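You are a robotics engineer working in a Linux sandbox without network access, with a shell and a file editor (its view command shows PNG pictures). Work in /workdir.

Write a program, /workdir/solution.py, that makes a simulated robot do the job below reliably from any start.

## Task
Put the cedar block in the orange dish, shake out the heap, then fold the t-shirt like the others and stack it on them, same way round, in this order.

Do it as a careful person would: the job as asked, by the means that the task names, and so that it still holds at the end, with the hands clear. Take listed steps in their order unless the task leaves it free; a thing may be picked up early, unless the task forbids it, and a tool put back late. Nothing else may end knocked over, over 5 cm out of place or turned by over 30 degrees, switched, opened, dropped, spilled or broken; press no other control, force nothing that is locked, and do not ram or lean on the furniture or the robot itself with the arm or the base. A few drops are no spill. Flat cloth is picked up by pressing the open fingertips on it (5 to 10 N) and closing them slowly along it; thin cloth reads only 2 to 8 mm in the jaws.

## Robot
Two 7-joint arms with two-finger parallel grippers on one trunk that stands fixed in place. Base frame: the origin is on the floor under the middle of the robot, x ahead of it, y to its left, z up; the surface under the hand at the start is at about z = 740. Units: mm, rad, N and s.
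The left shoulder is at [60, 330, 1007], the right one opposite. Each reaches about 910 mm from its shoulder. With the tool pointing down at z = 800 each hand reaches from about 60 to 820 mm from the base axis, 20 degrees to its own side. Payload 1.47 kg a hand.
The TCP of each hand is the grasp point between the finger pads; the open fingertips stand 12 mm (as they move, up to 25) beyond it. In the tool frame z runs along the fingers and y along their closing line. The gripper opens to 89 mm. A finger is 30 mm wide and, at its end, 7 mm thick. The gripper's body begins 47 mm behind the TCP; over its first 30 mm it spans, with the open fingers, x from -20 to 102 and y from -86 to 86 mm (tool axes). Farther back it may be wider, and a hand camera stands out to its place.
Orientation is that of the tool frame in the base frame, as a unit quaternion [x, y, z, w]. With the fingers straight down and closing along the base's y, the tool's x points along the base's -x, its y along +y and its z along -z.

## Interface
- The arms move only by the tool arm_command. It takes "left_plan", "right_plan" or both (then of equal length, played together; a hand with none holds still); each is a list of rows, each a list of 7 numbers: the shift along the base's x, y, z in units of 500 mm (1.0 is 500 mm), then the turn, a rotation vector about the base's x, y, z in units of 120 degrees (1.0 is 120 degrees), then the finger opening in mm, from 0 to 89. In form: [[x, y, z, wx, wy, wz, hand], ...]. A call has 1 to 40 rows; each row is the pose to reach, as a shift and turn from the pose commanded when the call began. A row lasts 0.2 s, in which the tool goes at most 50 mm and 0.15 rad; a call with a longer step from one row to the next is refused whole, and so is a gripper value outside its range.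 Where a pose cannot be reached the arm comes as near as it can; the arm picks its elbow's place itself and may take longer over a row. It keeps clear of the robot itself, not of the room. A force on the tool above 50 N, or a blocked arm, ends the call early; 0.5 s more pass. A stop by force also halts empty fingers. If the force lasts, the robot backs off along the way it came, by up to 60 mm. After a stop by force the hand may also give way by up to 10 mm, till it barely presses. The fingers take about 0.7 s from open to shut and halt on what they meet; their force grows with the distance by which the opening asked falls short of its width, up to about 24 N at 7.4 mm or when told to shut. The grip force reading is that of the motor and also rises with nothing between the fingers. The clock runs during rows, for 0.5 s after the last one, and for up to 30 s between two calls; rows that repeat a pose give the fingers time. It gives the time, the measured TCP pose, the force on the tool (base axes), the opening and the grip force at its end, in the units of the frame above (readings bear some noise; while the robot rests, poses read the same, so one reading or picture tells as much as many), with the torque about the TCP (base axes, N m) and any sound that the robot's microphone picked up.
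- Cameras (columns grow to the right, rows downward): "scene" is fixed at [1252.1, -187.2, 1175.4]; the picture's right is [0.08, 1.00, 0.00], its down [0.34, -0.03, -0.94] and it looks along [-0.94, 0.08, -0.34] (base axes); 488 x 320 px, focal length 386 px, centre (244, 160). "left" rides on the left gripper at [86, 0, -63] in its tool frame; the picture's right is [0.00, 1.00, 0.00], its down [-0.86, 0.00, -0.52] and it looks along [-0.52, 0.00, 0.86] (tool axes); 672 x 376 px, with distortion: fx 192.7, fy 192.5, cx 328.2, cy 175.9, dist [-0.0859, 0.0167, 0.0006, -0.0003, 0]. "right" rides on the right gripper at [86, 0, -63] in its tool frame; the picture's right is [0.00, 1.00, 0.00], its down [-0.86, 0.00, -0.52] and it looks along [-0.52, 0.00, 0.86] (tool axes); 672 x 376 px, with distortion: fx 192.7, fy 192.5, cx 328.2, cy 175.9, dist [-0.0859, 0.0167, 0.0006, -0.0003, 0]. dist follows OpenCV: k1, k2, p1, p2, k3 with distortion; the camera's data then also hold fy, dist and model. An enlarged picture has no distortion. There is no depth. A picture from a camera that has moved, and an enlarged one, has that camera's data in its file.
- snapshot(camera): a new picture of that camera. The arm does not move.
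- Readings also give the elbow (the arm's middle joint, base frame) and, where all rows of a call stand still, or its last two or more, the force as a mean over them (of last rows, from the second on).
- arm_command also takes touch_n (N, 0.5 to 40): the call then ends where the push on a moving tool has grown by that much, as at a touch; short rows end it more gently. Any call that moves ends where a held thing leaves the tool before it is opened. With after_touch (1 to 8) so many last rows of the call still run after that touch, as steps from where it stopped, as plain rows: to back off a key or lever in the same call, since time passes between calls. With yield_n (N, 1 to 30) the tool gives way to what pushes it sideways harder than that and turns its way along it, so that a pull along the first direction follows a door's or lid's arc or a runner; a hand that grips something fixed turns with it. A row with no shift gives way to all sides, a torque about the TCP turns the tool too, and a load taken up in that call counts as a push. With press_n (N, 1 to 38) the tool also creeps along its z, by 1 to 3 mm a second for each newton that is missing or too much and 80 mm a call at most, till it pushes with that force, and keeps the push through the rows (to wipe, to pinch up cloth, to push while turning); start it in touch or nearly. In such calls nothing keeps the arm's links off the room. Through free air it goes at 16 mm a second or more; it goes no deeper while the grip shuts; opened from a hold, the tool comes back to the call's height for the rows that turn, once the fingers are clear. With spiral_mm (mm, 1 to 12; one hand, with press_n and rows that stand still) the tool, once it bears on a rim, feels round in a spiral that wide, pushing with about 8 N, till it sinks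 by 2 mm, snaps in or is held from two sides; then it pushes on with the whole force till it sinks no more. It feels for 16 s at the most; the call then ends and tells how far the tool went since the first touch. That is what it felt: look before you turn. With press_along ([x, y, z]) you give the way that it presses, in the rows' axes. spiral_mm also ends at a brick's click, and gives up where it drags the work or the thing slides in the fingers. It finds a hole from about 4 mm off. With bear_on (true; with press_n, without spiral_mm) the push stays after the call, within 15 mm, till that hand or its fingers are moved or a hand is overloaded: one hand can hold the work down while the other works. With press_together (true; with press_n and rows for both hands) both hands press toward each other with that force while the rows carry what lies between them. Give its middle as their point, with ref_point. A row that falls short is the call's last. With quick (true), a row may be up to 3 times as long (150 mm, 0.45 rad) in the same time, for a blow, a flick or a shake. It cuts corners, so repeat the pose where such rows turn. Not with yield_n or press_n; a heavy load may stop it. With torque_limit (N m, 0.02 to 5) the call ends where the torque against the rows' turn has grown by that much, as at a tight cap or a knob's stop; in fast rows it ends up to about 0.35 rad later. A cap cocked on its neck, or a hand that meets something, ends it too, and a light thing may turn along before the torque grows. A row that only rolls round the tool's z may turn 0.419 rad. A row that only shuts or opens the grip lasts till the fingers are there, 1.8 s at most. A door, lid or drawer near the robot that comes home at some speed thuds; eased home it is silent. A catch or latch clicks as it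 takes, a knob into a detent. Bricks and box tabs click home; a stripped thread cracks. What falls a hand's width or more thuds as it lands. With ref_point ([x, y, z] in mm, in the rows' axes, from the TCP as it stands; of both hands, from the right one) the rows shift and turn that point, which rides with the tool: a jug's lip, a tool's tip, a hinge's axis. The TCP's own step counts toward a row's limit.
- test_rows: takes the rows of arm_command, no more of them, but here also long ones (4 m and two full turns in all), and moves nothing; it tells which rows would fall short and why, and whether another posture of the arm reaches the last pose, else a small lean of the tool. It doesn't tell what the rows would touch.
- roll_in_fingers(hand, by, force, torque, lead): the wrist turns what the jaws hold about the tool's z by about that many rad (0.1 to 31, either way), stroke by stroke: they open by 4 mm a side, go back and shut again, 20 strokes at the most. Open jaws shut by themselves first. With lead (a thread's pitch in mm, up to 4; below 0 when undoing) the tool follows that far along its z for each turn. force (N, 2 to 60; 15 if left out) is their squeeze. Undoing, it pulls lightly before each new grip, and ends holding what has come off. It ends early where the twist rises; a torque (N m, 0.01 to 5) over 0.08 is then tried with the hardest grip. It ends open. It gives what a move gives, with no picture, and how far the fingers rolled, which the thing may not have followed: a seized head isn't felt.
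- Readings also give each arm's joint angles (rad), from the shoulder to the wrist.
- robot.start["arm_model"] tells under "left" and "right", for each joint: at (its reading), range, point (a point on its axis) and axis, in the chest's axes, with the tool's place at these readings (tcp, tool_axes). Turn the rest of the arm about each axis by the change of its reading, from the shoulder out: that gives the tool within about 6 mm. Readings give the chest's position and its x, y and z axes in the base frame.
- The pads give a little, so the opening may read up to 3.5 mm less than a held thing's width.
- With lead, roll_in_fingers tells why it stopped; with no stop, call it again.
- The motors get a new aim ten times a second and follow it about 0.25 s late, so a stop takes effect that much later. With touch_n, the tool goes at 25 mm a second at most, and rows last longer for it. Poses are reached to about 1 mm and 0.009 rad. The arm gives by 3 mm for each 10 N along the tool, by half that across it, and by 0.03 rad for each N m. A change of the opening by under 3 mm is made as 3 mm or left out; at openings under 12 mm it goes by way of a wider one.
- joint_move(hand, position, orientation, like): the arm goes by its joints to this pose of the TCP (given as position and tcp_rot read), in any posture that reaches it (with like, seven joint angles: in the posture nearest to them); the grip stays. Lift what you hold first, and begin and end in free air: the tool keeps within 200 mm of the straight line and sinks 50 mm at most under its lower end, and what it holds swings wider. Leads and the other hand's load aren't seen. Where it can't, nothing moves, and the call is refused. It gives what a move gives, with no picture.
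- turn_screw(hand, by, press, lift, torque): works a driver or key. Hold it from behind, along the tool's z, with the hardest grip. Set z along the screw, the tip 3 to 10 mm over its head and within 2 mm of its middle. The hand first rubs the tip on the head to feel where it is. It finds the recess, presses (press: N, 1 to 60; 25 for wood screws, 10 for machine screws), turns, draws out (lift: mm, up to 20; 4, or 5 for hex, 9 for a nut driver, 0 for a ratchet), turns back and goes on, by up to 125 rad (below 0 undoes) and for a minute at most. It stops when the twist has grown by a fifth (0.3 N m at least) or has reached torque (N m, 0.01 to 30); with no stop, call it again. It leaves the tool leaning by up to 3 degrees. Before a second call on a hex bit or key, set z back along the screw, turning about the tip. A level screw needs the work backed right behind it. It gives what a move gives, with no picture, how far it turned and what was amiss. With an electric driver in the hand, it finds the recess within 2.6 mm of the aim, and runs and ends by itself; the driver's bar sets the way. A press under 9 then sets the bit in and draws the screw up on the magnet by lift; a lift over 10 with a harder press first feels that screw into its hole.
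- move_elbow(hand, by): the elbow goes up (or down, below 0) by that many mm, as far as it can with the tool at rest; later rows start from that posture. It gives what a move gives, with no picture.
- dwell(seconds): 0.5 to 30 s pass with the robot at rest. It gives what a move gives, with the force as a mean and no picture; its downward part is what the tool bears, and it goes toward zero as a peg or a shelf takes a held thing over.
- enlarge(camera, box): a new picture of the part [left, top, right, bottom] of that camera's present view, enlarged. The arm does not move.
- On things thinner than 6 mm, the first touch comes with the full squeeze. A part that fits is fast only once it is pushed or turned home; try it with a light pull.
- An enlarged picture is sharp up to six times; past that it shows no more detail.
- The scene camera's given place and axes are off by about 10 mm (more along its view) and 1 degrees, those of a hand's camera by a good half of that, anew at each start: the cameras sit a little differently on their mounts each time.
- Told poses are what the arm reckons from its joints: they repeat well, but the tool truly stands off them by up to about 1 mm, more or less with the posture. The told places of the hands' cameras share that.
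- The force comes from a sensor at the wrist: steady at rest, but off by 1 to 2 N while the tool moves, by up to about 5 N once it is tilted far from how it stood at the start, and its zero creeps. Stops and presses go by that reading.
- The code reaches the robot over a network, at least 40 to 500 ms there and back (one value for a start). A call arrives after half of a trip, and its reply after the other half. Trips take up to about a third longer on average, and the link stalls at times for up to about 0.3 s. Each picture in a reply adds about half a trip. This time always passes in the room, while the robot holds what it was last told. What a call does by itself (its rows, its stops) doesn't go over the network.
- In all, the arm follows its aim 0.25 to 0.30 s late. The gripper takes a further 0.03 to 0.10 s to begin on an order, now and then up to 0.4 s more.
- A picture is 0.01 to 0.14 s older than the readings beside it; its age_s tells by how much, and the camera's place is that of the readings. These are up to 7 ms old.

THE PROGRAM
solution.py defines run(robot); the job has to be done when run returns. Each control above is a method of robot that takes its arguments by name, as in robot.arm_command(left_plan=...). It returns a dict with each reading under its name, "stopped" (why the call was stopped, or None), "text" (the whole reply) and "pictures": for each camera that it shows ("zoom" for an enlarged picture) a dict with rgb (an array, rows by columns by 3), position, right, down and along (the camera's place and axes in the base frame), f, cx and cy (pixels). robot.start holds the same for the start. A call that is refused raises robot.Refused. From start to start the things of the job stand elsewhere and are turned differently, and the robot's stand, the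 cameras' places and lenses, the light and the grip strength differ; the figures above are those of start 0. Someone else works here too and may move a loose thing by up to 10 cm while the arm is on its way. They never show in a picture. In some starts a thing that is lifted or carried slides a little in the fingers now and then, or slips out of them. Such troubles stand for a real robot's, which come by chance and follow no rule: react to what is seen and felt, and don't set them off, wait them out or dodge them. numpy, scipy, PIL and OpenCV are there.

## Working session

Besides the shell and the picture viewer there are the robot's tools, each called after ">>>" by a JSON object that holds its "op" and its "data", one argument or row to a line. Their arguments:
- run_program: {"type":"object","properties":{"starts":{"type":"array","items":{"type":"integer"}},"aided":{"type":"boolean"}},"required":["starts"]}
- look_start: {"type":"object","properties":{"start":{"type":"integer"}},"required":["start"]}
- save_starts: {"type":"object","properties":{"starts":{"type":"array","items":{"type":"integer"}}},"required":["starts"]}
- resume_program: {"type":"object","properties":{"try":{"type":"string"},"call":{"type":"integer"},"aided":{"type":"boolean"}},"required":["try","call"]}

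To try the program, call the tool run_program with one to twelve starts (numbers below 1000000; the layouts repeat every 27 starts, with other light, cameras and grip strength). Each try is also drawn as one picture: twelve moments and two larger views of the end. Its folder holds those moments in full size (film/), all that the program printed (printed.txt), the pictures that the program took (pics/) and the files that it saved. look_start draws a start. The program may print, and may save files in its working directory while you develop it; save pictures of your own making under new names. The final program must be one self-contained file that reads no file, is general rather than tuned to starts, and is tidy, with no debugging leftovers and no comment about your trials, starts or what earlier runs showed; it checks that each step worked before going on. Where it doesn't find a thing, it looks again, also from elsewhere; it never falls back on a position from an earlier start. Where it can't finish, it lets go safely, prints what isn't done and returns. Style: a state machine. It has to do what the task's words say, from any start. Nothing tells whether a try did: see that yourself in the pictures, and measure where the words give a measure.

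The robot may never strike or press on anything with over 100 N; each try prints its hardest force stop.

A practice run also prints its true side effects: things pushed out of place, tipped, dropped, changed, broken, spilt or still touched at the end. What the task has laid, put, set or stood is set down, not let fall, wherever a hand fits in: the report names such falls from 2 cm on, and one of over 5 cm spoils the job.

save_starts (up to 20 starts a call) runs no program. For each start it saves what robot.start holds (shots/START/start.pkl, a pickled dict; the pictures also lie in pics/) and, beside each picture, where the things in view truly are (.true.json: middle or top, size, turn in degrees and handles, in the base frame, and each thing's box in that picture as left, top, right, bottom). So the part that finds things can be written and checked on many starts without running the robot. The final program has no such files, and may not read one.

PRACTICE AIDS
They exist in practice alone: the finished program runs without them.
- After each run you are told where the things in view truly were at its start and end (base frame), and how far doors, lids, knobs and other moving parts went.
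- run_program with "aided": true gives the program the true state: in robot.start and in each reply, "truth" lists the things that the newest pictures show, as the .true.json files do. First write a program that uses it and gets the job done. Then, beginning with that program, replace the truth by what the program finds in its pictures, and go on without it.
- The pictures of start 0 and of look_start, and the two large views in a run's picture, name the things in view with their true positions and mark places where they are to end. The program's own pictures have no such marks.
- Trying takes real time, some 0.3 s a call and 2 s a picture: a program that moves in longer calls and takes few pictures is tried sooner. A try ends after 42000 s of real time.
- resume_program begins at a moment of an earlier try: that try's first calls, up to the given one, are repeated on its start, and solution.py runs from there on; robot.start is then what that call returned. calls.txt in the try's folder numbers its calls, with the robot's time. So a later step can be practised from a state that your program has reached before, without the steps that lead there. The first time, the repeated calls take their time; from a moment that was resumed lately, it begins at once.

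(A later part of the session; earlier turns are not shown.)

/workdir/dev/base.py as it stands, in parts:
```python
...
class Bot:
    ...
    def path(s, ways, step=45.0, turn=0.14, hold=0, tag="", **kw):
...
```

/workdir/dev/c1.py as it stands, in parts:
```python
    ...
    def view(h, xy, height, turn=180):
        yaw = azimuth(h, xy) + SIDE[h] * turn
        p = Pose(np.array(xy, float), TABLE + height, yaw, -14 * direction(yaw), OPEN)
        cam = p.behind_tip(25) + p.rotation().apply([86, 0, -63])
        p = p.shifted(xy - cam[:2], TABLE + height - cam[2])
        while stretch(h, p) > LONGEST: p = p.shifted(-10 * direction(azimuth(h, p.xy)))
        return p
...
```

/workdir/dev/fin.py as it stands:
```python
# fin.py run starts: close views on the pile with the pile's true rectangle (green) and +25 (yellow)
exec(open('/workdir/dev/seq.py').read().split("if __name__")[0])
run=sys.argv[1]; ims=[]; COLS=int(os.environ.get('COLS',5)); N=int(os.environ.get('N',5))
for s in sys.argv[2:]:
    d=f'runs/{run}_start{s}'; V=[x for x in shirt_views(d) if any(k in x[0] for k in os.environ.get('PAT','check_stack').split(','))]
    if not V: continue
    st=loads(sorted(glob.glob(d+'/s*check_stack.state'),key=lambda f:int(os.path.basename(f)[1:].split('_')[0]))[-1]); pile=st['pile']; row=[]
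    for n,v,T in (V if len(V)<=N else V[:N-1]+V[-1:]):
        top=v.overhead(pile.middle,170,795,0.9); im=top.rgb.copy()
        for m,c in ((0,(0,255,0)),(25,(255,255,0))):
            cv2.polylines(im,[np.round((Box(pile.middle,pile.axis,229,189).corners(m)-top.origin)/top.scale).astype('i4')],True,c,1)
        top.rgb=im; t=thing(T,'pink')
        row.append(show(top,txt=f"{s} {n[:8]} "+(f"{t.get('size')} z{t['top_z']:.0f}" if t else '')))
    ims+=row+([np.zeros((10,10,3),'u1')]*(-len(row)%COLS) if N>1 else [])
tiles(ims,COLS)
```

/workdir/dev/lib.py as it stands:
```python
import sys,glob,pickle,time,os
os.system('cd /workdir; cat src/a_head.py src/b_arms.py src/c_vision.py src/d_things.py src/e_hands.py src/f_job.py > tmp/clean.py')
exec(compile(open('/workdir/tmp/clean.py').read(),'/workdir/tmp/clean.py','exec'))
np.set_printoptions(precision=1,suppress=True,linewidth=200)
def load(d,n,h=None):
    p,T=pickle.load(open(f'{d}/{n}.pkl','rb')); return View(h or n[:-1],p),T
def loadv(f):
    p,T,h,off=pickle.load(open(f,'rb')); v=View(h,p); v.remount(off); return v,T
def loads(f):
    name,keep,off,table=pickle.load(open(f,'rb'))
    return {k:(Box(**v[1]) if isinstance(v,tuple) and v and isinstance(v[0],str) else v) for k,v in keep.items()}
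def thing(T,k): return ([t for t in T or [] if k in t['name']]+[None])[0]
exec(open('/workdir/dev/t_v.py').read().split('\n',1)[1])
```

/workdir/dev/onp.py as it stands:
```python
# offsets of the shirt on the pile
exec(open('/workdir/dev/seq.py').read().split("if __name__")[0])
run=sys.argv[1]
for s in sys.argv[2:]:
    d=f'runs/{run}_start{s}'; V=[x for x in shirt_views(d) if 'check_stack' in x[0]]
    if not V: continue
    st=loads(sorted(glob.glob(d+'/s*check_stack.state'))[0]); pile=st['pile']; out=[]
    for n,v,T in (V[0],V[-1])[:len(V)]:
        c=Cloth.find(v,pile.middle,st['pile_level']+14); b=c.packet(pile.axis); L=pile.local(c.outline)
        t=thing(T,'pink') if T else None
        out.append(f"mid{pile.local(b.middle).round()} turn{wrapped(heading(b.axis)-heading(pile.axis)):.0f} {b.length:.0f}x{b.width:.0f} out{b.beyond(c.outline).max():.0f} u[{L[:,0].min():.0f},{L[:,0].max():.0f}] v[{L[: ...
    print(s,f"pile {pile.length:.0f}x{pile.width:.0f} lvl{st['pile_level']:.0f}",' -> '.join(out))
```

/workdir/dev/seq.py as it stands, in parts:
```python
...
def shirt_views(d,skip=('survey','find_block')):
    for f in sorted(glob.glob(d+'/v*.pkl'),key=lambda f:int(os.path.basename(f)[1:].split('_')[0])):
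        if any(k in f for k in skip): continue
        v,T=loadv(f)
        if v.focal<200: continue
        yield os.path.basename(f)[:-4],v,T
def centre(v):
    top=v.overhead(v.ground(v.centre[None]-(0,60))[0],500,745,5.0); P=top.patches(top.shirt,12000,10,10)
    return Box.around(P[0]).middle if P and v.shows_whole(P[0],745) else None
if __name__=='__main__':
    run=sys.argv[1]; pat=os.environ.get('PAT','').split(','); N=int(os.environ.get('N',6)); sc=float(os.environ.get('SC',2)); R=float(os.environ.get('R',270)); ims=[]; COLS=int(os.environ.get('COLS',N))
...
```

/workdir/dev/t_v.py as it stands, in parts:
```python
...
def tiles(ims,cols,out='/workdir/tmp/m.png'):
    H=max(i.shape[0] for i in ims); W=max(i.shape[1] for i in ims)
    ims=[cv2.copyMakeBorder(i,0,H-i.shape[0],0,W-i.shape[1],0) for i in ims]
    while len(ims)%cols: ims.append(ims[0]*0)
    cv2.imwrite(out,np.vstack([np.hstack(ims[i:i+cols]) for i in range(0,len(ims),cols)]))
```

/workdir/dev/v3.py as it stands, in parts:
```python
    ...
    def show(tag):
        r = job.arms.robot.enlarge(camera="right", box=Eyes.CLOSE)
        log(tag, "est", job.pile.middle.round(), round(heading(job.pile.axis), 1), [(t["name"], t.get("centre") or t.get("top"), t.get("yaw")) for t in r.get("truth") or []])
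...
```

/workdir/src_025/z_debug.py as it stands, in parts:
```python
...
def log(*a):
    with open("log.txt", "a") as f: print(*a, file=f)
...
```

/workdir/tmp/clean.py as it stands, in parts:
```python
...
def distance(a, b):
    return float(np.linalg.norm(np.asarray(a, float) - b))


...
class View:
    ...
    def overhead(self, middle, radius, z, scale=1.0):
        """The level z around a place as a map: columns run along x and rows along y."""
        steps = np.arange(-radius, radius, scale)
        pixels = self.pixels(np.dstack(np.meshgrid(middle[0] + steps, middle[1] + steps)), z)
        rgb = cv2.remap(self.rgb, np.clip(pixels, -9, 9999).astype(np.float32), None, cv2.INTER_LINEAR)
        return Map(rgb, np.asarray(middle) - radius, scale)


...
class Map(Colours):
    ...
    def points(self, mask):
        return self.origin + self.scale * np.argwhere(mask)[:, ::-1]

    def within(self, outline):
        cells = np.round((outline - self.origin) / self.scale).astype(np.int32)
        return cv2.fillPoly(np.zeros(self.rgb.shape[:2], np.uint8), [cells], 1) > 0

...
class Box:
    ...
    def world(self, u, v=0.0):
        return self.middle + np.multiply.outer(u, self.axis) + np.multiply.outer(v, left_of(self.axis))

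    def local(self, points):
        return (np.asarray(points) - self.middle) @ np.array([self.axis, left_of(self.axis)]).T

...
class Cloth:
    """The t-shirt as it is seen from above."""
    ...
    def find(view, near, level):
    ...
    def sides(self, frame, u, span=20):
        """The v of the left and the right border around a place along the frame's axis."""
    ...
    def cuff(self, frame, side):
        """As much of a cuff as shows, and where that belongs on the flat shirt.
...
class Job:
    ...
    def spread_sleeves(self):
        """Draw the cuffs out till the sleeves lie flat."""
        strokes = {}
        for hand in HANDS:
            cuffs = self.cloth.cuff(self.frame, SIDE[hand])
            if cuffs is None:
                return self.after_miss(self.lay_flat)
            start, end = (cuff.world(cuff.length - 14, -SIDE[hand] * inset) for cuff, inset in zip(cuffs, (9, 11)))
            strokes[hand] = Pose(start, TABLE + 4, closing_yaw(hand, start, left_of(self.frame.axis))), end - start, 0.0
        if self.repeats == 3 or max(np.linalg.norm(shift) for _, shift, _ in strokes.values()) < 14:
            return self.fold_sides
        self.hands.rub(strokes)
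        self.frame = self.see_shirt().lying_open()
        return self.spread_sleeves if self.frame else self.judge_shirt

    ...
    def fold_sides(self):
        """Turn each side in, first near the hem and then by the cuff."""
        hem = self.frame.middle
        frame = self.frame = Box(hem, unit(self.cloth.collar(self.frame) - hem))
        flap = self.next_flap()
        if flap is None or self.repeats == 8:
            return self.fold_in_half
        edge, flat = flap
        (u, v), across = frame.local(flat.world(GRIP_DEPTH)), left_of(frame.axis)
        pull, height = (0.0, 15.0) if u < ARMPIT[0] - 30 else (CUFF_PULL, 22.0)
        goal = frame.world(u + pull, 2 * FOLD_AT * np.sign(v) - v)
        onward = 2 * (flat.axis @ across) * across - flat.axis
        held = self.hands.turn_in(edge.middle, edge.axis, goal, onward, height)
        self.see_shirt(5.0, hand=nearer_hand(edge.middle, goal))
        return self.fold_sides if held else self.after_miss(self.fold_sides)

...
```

View /workdir/tmp/m.png

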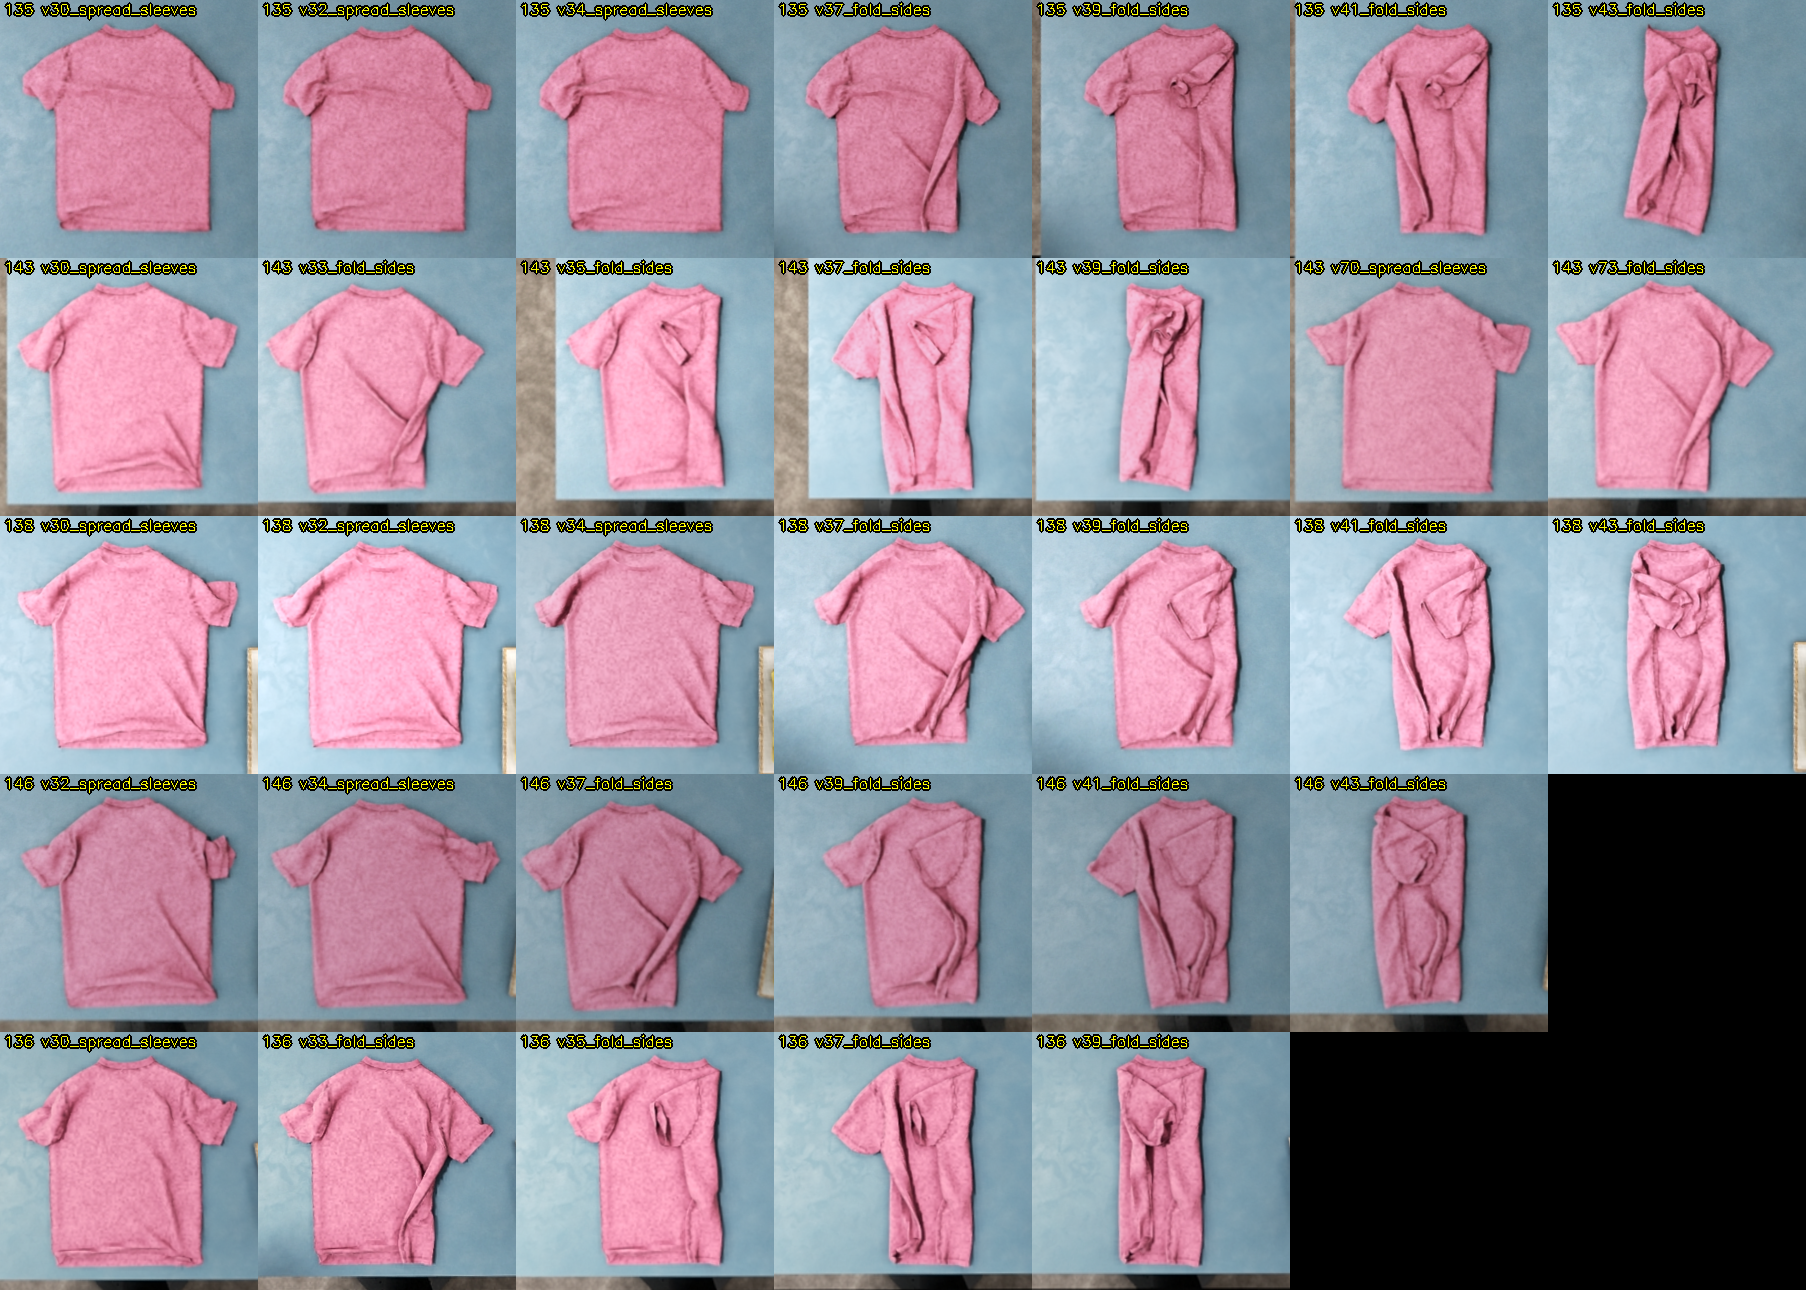

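```bash
cd /workdir && cat > dev/slv.py <<'EOF'
# sleeve state before folding against the sides of the strip afterwards
exec(open('/workdir/dev/seq.py').read().split("if __name__")[0])
num=lambda f:int(os.path.basename(f)[1:].split('_')[0])
ims=[]
for run in sys.argv[1:]:
  for d in sorted(glob.glob(f'runs/{run}_start*'),key=lambda d:int(d.split('start')[1])):
    S=sorted(glob.glob(d+'/s*.state'),key=num); V=list(shirt_views(d))
    for i,f in enumerate(S):
        if 'fold_sides' in f and 'spread' in S[i-1]:
            H=[g for g in S[i:] if 'fold_in_half' in g]
            if not H: continue
            fr=loads(f)['frame']; n,v,T=[x for x in V if num(x[0])<num(f)][-1]; c=Cloth.find(v,fr.world(210),743)
            f2=loads(H[0])['frame']; n2,v2,_=[x for x in V if num(x[0])<num(H[0])][-1]; c2=Cloth.find(v2,f2.world(210),745)
            rubs=sum('spread' in g for g in S[max(i-4,0):i])-1; out=f"{run} {d.split('start')[1]:>4} rubs{rubs}"
            for side in (1,-1):
                seen,flat=c.cuff(fr,side); a,b=(fr.local(k.world(k.length-14))*(1,side) for k in (seen,flat)); low=fr.local(seen.middle)*(1,side)
                L=fr.local(c.outline)*(1,side); m=c.top.points(c.top.within(c.outline)); m=fr.local(m)*(1,side); A=(m[:,1]>165).sum()*c.top.scale**2
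                out+=f" | cuff{seen.length:3.0f} low({low[0]:.0f},{low[1]:.0f}) miss{distance(a,b):3.0f} area{A/100:3.0f} ->"+"".join(f"{abs(c2.sides(f2,u,12)[side<0]):4.0f}" for u in (70,200,270,330))
            print(out)
EOF
python3 dev/slv.py 023 024 025
```

```text
023   81 rubs2 | cuff 74 low(262,210) miss 10 area 58 ->  97 104 102  98 | cuff 53 low(257,207) miss 10 area 34 -> 103 103  99  96
023   82 rubs2 | cuff 85 low(260,206) miss  7 area 70 ->  96  99  97  89 | cuff 69 low(259,205) miss 13 area 40 -> 105 100  95  92
023   84 rubs1 | cuff 76 low(259,201) miss  9 area 48 -> 101  97  94  91 | cuff 68 low(262,212) miss 13 area 47 ->  91  95  95  94
023   86 rubs2 | cuff 55 low(266,202) miss 10 area 47 -> 101 110 109 102 | cuff 60 low(259,205) miss  6 area 41 ->  97 101  98  95
023   88 rubs1 | cuff 87 low(262,206) miss  9 area 64 -> 100 105 101  96 | cuff 71 low(255,207) miss  9 area 44 -> 100  96  94  90
023   90 rubs3 | cuff 87 low(262,205) miss  8 area 66 -> 102 110 108 110 | cuff 52 low(266,205) miss 20 area 29 -> 102 100  97  89
023   94 rubs3 | cuff 60 low(273,217) miss 24 area 67 ->  99 102  98  96 | cuff 62 low(261,209) miss 20 area 33 ->  99  97  97  93
023   95 rubs2 | cuff 88 low(258,193) miss  2 area 62 -> 103 111 107  91 | cuff 88 low(254,207) miss  6 area 63 ->  88 110 111 105
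023   96 rubs3 | cuff 88 low(254,209) miss  8 area 57 ->  99  99  94  90 | cuff 82 low(259,206) miss  7 area 57 -> 103 106 107 105
023  100 rubs1 | cuff 84 low(259,200) miss  7 area 56 -> 100 101  98  95 | cuff 85 low(253,207) miss  8 area 57 ->  98 104 101 101
023  103 rubs1 | cuff 65 low(259,199) miss 10 area 38 -> 106  99  94  84 | cuff 74 low(260,207) miss 11 area 49 ->  97 103 103 102
023  105 rubs2 | cuff 68 low(257,206) miss  5 area 51 -> 100 105 100  93 | cuff 79 low(255,210) miss  8 area 52 ->  98  94  95  92
024  110 rubs1 | cuff 88 low(256,197) miss  6 area 60 ->  95 101  99  89 | cuff 81 low(260,209) miss 12 area 54 ->  97 100  96  86
024  112 rubs2 | cuff 87 low(262,205) miss  9 area 69 ->  95  93  86  80 | cuff 88 low(253,206) miss  6 area 61 ->  90  96  85  89
024  114 rubs3 | cuff 30 low(269,212) miss 17 area 33 ->  84  90  87  81 | cuff 73 low(255,208) miss  7 area 48 ->  94  93  90  88
024  116 rubs2 | cuff 88 low(256,207) miss  4 area 67 ->  90 103  99  91 | cuff 88 low(258,206) miss 14 area 55 ->  87  88  84  82
024  118 rubs1 | cuff 88 low(256,207) miss  7 area 64 ->  86  95  91  89 | cuff 88 low(255,204) miss  8 area 61 ->  94 103 102  98
024  119 rubs1 | cuff 88 low(259,201) miss  5 area 59 ->  93 100  99  91 | cuff 41 low(267,208) miss 15 area 30 ->  95  97  93  85
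024  120 rubs1 | cuff 86 low(256,200) miss  1 area 60 ->  86  95  96  95 | cuff 73 low(264,210) miss 17 area 49 ->  84  88  87  79
024  124 rubs1 | cuff 85 low(258,204) miss  5 area 70 ->  86  84  77  80 | cuff 62 low(259,199) miss 13 area 33 ->  90  97  96  92
024  128 rubs3 | cuff 76 low(259,207) miss 10 area 71 ->  59  78  87  86 | cuff 84 low(255,207) miss  5 area 59 -> 100 107 106  98
024  129 rubs1 | cuff 88 low(255,200) miss  8 area 58 ->  82  92  94  88 | cuff 88 low(257,202) miss  6 area 61 ->  89 100  86  85
024  131 rubs1 | cuff 72 low(259,206) miss  8 area 50 ->  92 103  98  91 | cuff 84 low(255,207) miss  6 area 58 ->  82  97  97  90
024  134 rubs1 | cuff 87 low(261,203) miss  7 area 68 ->  85  98  93  86 | cuff 88 low(254,206) miss  9 area 62 ->  89  97  96  88
025  135 rubs3 | cuff 50 low(266,218) miss 15 area 48 ->  94  69  55  62 | cuff 44 low(259,213) miss  8 area 36 ->  80  87  89  93
025  136 rubs1 | cuff 46 low(267,207) miss 14 area 38 ->  91  90  90  91 | cuff 88 low(256,204) miss  8 area 57 ->  86  84  77  84
025  137 rubs1 | cuff 88 low(259,191) miss 14 area 46 ->  91  89  89  87 | cuff 42 low(254,197) miss  8 area 29 ->  82  88  91  90
025  138 rubs3 | cuff 41 low(265,212) miss 14 area 37 ->  94  98  94  91 | cuff 84 low(258,210) miss  7 area 60 ->  92 107 106 101
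025  140 rubs2 | cuff 81 low(256,204) miss  3 area 61 ->  94  96  95  94 | cuff 63 low(258,208) miss 15 area 36 ->  77  84  87  91
025  141 rubs2 | cuff 60 low(258,210) miss  8 area 50 ->  92 102  99  98 | cuff 75 low(257,204) miss 10 area 45 ->  82  86  92  97
025  142 rubs1 | cuff 85 low(254,201) miss  3 area 57 ->  87  93  92  90 | cuff 79 low(261,203) miss  9 area 57 ->  84  88  88  88
025  143 rubs1 | cuff 53 low(264,206) miss 11 area 44 ->  77  65  57  62 | cuff 88 low(257,206) miss  8 area 62 ->  83  88  90  94
025  143 rubs1 | cuff 83 low(265,197) miss  8 area 51 ->  94  96  97  91 | cuff 88 low(254,201) miss 11 area 59 ->  77  85  88  92
025  144 rubs1 | cuff 88 low(257,202) miss  8 area 62 ->  97 100  95  91 | cuff 86 low(255,212) miss 13 area 61 ->  95 111 113 111
025  145 rubs2 | cuff 77 low(262,208) miss 10 area 67 ->  93 101  94  95 | cuff 63 low(259,209) miss 14 area 41 ->  77  81  83  88
025  146 rubs2 | cuff 81 low(258,197) miss  2 area 52 ->  92  97  97  95 | cuff 84 low(255,208) miss  9 area 58 ->  82  92  98 102
```

```bash
cd /workdir && cat > dev/zm.py <<'EOF'
# usage: zm.py run start:view[,view] ... ; close views of the upper half, R and SC by env
exec(open('/workdir/dev/seq.py').read().split("if __name__")[0])
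ims=[]; R=float(os.environ.get('R',150)); sc=float(os.environ.get('SC',0.7)); off=np.array(eval(os.environ.get('OFF','(0,0)')))
for a in sys.argv[2:]:
    s,vs=a.split(':'); c=None
    for k in vs.split(','):
        f=glob.glob(f'runs/{sys.argv[1]}_start{s}/v{k}_*.pkl')[0]; v,T=loadv(f)
        if c is None or os.environ.get('EACH'): c=centre(v)+off
        ims.append(show(v.overhead(c,R,float(os.environ.get('Z',745)),sc),txt=f'{s} v{k}'))
tiles(ims,int(os.environ.get('COLS',4)))
EOF
OFF="(110,90)" python3 dev/zm.py 025 143:28,30,37,39 135:28,34,41,43 136:28,30,37,39
```

```text
(no output)
```

View /workdir/tmp/m.png

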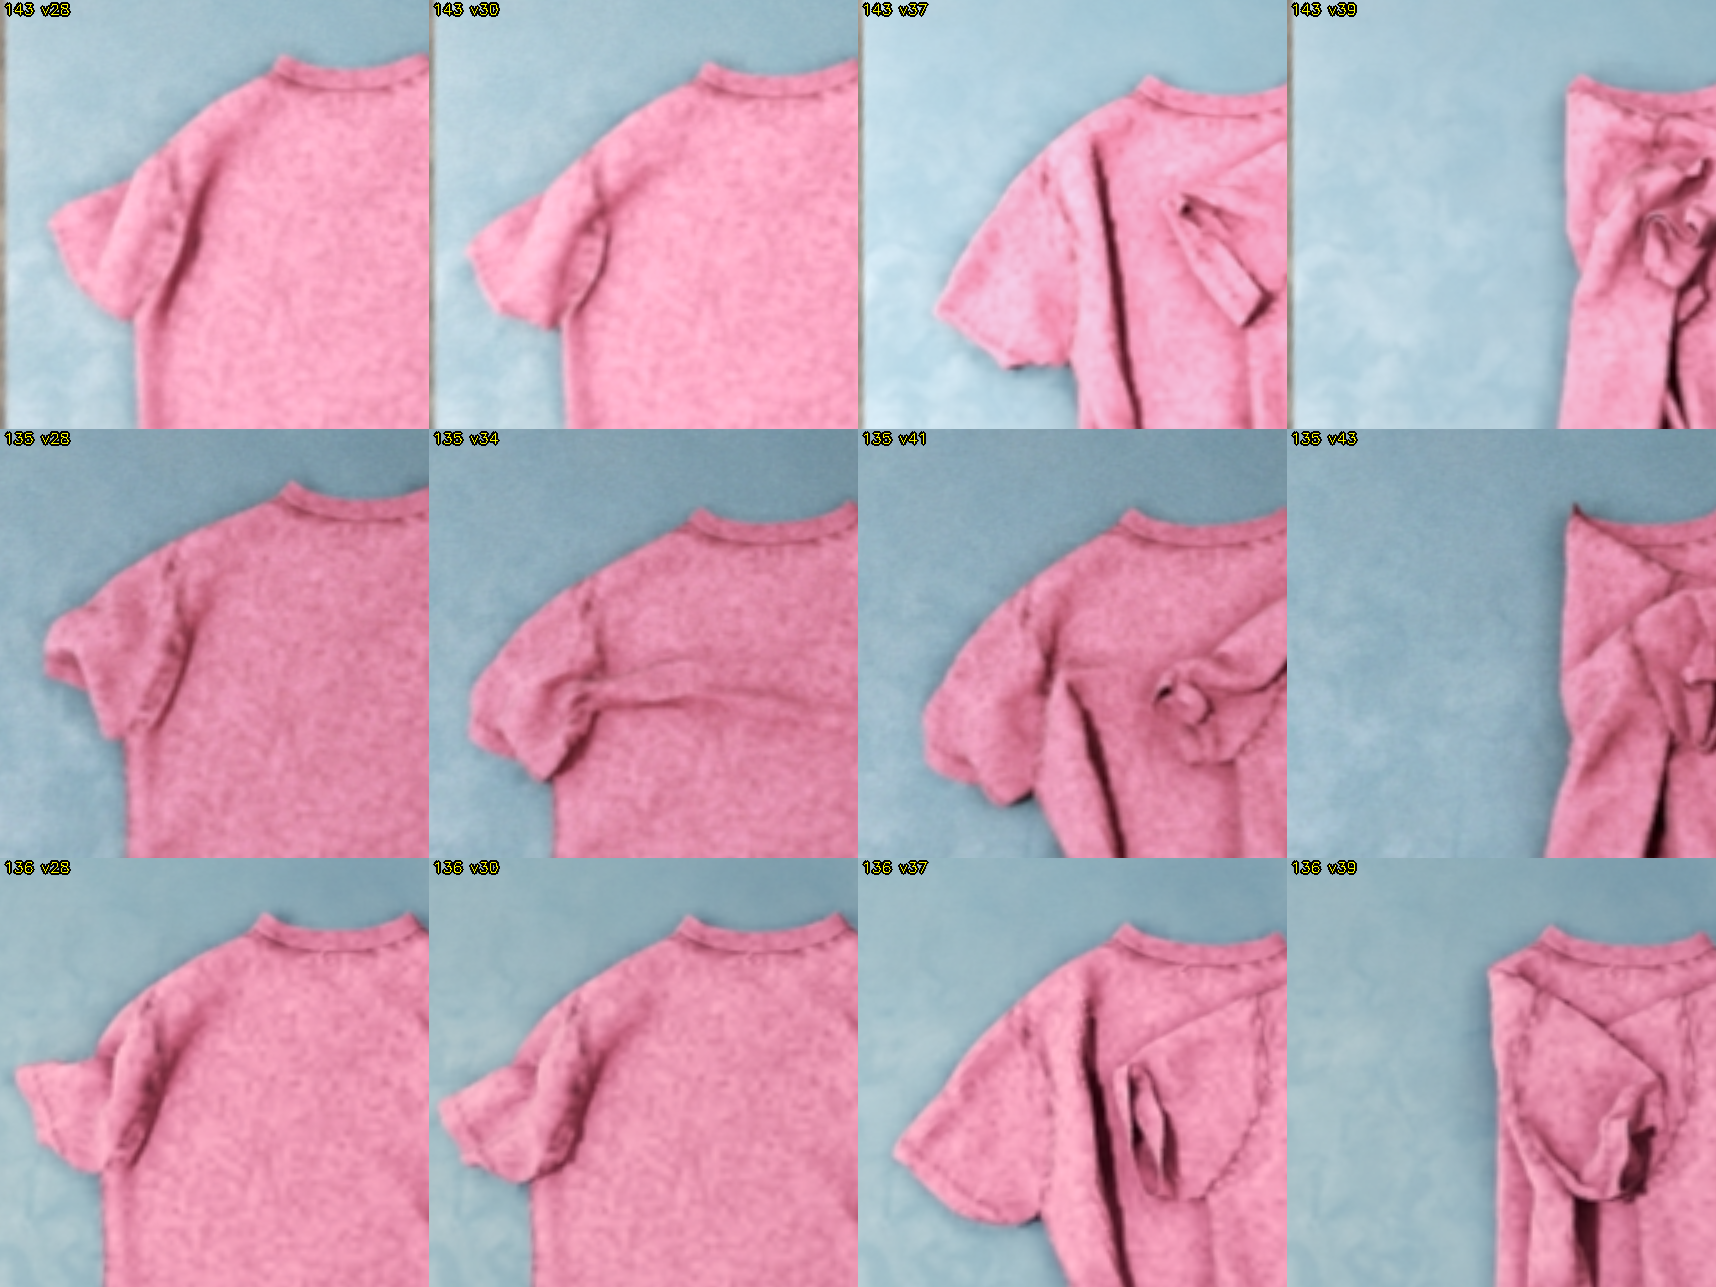

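```bash
cd /workdir && cat > dev/gw.py <<'EOF'
import glob,re,sys
for run in sys.argv[1:]:
  for d in sorted(glob.glob(f'runs/{run}_start*'),key=lambda d:int(d.split('start')[1])):
    out=[]
    for blk in open(d+'/log.txt').read().split('== ')[1:]:
        name=blk.split()[0]
        if name in ('fold_sides','fold_in_half','lay_flat','stack'):
            L=[l for l in blk.split('\n') if re.search(r',0\] w',l) and 't=' in l]
            w=[ '/'.join(re.findall(r',0\] w([\d.]+)',l)) for l in L]
            if w: out.append(name[5:6]+':'+w[0]+('>'+w[-1] if w[-1]!=w[0] else ''))
    print(run,d.split('start')[1],*out)
EOF
python3 dev/gw.py 023 024 025; N=1 COLS=4 python3 dev/fin.py 025 138 144 136 145 137 140 143 146; python3 dev/onp.py 025 138 144 136 145 137 140 143 146
```

```text
023 81 l:2.1/2.8>2.1/2.3 s:2.3 s:7.1>3.2 s:2.3 s:8.1>3.7 i:5.3/6.4>3.2/3.2
023 82 l:2.8/3.7>2.5/3.7 s:2.5 s:5.3>4.7 s:2.5 s:5.3>3.1 i:5.9/5.9>3.1/3.7
023 84 l:1.9/4.0>1.9/3.1 s:3.1 s:7.1>4.0 s:8.1>2.5 s:7.1>3.1 i:1.9/5.6>1.9/2.8 :8.4/8.4>7.8/7.8
023 86 l:7.0/6.7>2.9/2.6 s:3.8>3.5 s:7.0>3.2 s:6.1>2.6 s:7.7>7.0 i:8.0/3.2>1.9/3.2
023 88 l:2.7/7.6>2.7/3.2 s:2.4 s:4.1 s:2.4 s:4.1 i:3.2/8.9>2.7/8.4
023 90 l:8.1/3.3>2.4/2.7 s:2.4 s:8.4>3.3 s:2.4 s:2.4 i:2.7/2.7 :9.6/8.4>8.4/7.2
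023 94 l:2.4/3.2>2.4/2.8 s:2.4 s:3.6 s:2.4 s:3.6 i:6.0/4.8>3.2/3.6 :8.0/8.4>7.2/8.0
023 95 l:3.6/6.4>3.2/2.4 s:4.0 s:8.0>3.2 s:2.8 s:3.6>3.2 i:2.4/3.2>2.4/2.8 :8.0/9.2>7.2/8.0
023 96 l:7.6/2.9>2.9/2.9 s:2.5 s:7.2>3.6 s:4.3>4.0 s:6.8>2.9 i:7.2/3.2>3.2/3.2 :7.9/7.9>7.2/7.2
023 100 l:2.5/1.9>2.5/1.6 s:2.5 s:5.9>2.8 s:2.5 s:5.6>5.3 i:3.1/2.8 :8.4/8.4>7.8/7.8
023 103 l:6.1/2.4>3.1/2.4 s:2.7>2.4 s:7.1>3.1 s:6.5>2.4 s:8.5>4.1 i:6.8/6.5>4.1/2.0 :8.8/9.9>7.5/9.2
023 105 l:2.3/3.5>2.3/3.2 s:7.5>2.9 s:3.5>3.2 s:2.3 s:3.5>3.2 i:2.3/6.1>2.3/2.9 :8.4/7.5>7.5/7.2
024 110 l:8.5/2.3>2.9/2.3 s:2.9 s:5.6>2.9 s:2.3 s:6.0>2.9 i:7.2/2.3>3.2/2.3 :8.5/8.8>7.5/7.2
024 112 l:2.8/2.8>2.3/2.3 s:2.3 s:6.9>3.2 s:2.3 s:3.2>2.8 i:2.1/2.1 :9.9/7.6>8.7/6.9
024 114 l:2.5/3.2>2.5/2.9 s:8.7>2.9 s:8.0>2.9 s:2.5 s:4.0 i:2.9/3.2 :8.4/8.4>7.6/7.6
024 116 l:8.0/3.2>2.6/3.2 s:2.9 s:6.7>3.2 s:2.6 s:7.0>2.6 i:2.9/7.7>2.9/3.2 :8.0/7.7>6.7/7.0
024 118 l:2.9/3.2>2.9/2.9 s:2.5 s:7.6>2.9 s:2.5 s:8.4>3.2 i:2.1/2.9 :8.0/8.7>6.5/8.4
024 119 l:2.8/3.1>2.8/2.5 s:2.8 s:8.1>3.7 s:2.8>2.5 s:2.8 i:3.1/8.4>3.1/2.8 :8.7/8.7>7.8/7.8
024 120 l:3.1/2.8>3.1/2.5 s:6.8>2.8 s:6.5>3.7 s:2.8>2.5 s:2.8>2.5 i:6.5/2.8>3.1/2.8 :8.7/8.4>8.1/7.1
024 124 l:6.8/5.6>6.4/2.8 s:2.4 s:5.2>2.8 s:5.2>3.2 s:4.0>3.6 i:5.6/7.2>3.2/3.2 :8.0/4.0>6.8/3.2
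024 128 l:6.4/6.0>2.8/3.2 s:2.4 s:7.2>3.2 s:2.4 s:3.2 s:3.6 s:7.6>4.0 s:2.8 s:2.8 i:3.2/7.6>3.2/6.8 :8.8/7.6>8.0/4.0
024 129 l:5.2/2.2>2.2/2.2 s:5.9>3.3 s:3.3 s:4.4>4.1 s:6.3>3.0 i:2.2/3.0 :8.1/7.8>6.7/6.7
024 131 l:2.1/3.1 s:2.8 s:7.3>3.5 s:2.4 s:2.8 i:7.7/7.3>2.4/2.8 :8.8/8.4>7.7/7.7
024 134 l:6.0/3.6>2.8/2.8 s:2.4 s:3.2 s:2.4 s:2.8 i:3.2/8.0>3.2/7.1 :8.4/8.4>7.6/7.6
025 135 l:2.3/3.4>2.3/3.0 s:2.3 s:2.7 s:2.3 s:6.8>4.2 i:6.1/3.0>5.7/3.0
025 136 l:8.1/2.8>2.8/2.8 s:2.3 s:6.9>3.9 s:2.3 s:4.4>2.3 i:6.0/6.9>2.8/2.8 :8.7/8.7>7.6/8.1
025 137 l:7.1/2.4 s:2.4 s:7.1>3.7 s:2.4 s:3.1 i:2.7/2.0 :8.2/8.2>6.8/7.1 l:7.1/6.8>2.7/3.7 l:4.1/8.2>3.7/3.1
025 138 l:2.3/3.2>2.1/2.8 s:3.2 s:5.5>3.2 s:2.3 s:3.7>3.2 i:8.5/3.9>2.8/3.9 :8.7/8.7>8.1/8.1
025 139
025 140 l:2.8/2.8>2.8 l:8.0/3.6>2.8/3.6 s:2.4 s:7.6>6.4 s:4.0 s:2.4 i:7.2/6.0>3.2/2.8 :8.0/7.6>7.2/7.2
025 141 l:2.4/4.4>2.4/2.4 s:2.8 s:6.0>3.6 s:2.4 s:2.8 i:6.4/7.6>0.0
025 142 l:3.2/2.4 s:2.8>2.4 s:3.2 s:2.4 s:3.2 i:7.6/3.6>3.2/2.8 :8.0/8.4>0.0 l:8.0/3.2>3.6/2.8
025 143 l:2.9/2.3 s:2.9 s:6.8>4.0 s:2.3 s:2.9 i:6.4/2.9>4.8/2.9 l:3.2/8.1>2.9/3.2 s:3.2 s:5.6>3.6 s:2.9>2.3 s:2.9>2.3 i:3.6/2.9>3.6/2.3 :8.8/8.5>7.5/0.0
025 144 l:2.8/2.5 s:2.5 s:6.0>0.0 s:2.5 s:2.5 s:3.2 i:7.5/8.0>2.8/2.8 :8.0/9.2>7.2/8.0
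025 145 l:2.8/2.8 s:2.8 s:7.3>3.6 s:2.5 s:2.8>2.5 i:2.5/2.0 :8.1/7.6>7.3/7.3
025 146 l:5.7/5.7>2.7/2.3 s:3.6 s:3.1>2.7 s:2.3 s:2.7 i:2.7/2.7 :8.4/7.6>7.6/6.7
138 pile 214x180 lvl787 mid[2. 8.] turn1 231x203 out9 u[-116,118] v[-104,111] neck[104.  14.] z825
144 pile 216x180 lvl786 mid[ 0. -6.] turn-6 232x206 out14 u[-123,118] v[-113,105] neck[101. -17.] z822
136 pile 217x180 lvl785 mid[-2.  3.] turn1 227x187 out11 u[-118,113] v[-100,108] neck[97. 15.] z828
145 pile 215x179 lvl787 mid[-1.  2.] turn-3 224x186 out7 u[-117,114] v[-100,99] neck[104.   5.] z825
137 pile 214x180 lvl787 mid[ 3. -2.] turn-2 220x194 out4 u[-110,114] v[-100,99] neck[106.  -4.] z831
140 pile 216x181 lvl786 mid[0. 3.] turn-1 217x191 out9 u[-111,108] v[-101,106] neck[98.  7.] z818
143 pile 213x179 lvl786 mid[17. 25.] turn14 212x180 out9 u[-106,129] v[-74,116] neck[123.  59.] z839
146 pile 214x178 lvl787 mid[ 2. -3.] turn-2 218x208 out5 u[-109,113] v[-114,103] neck[100.  -7.] z826
```

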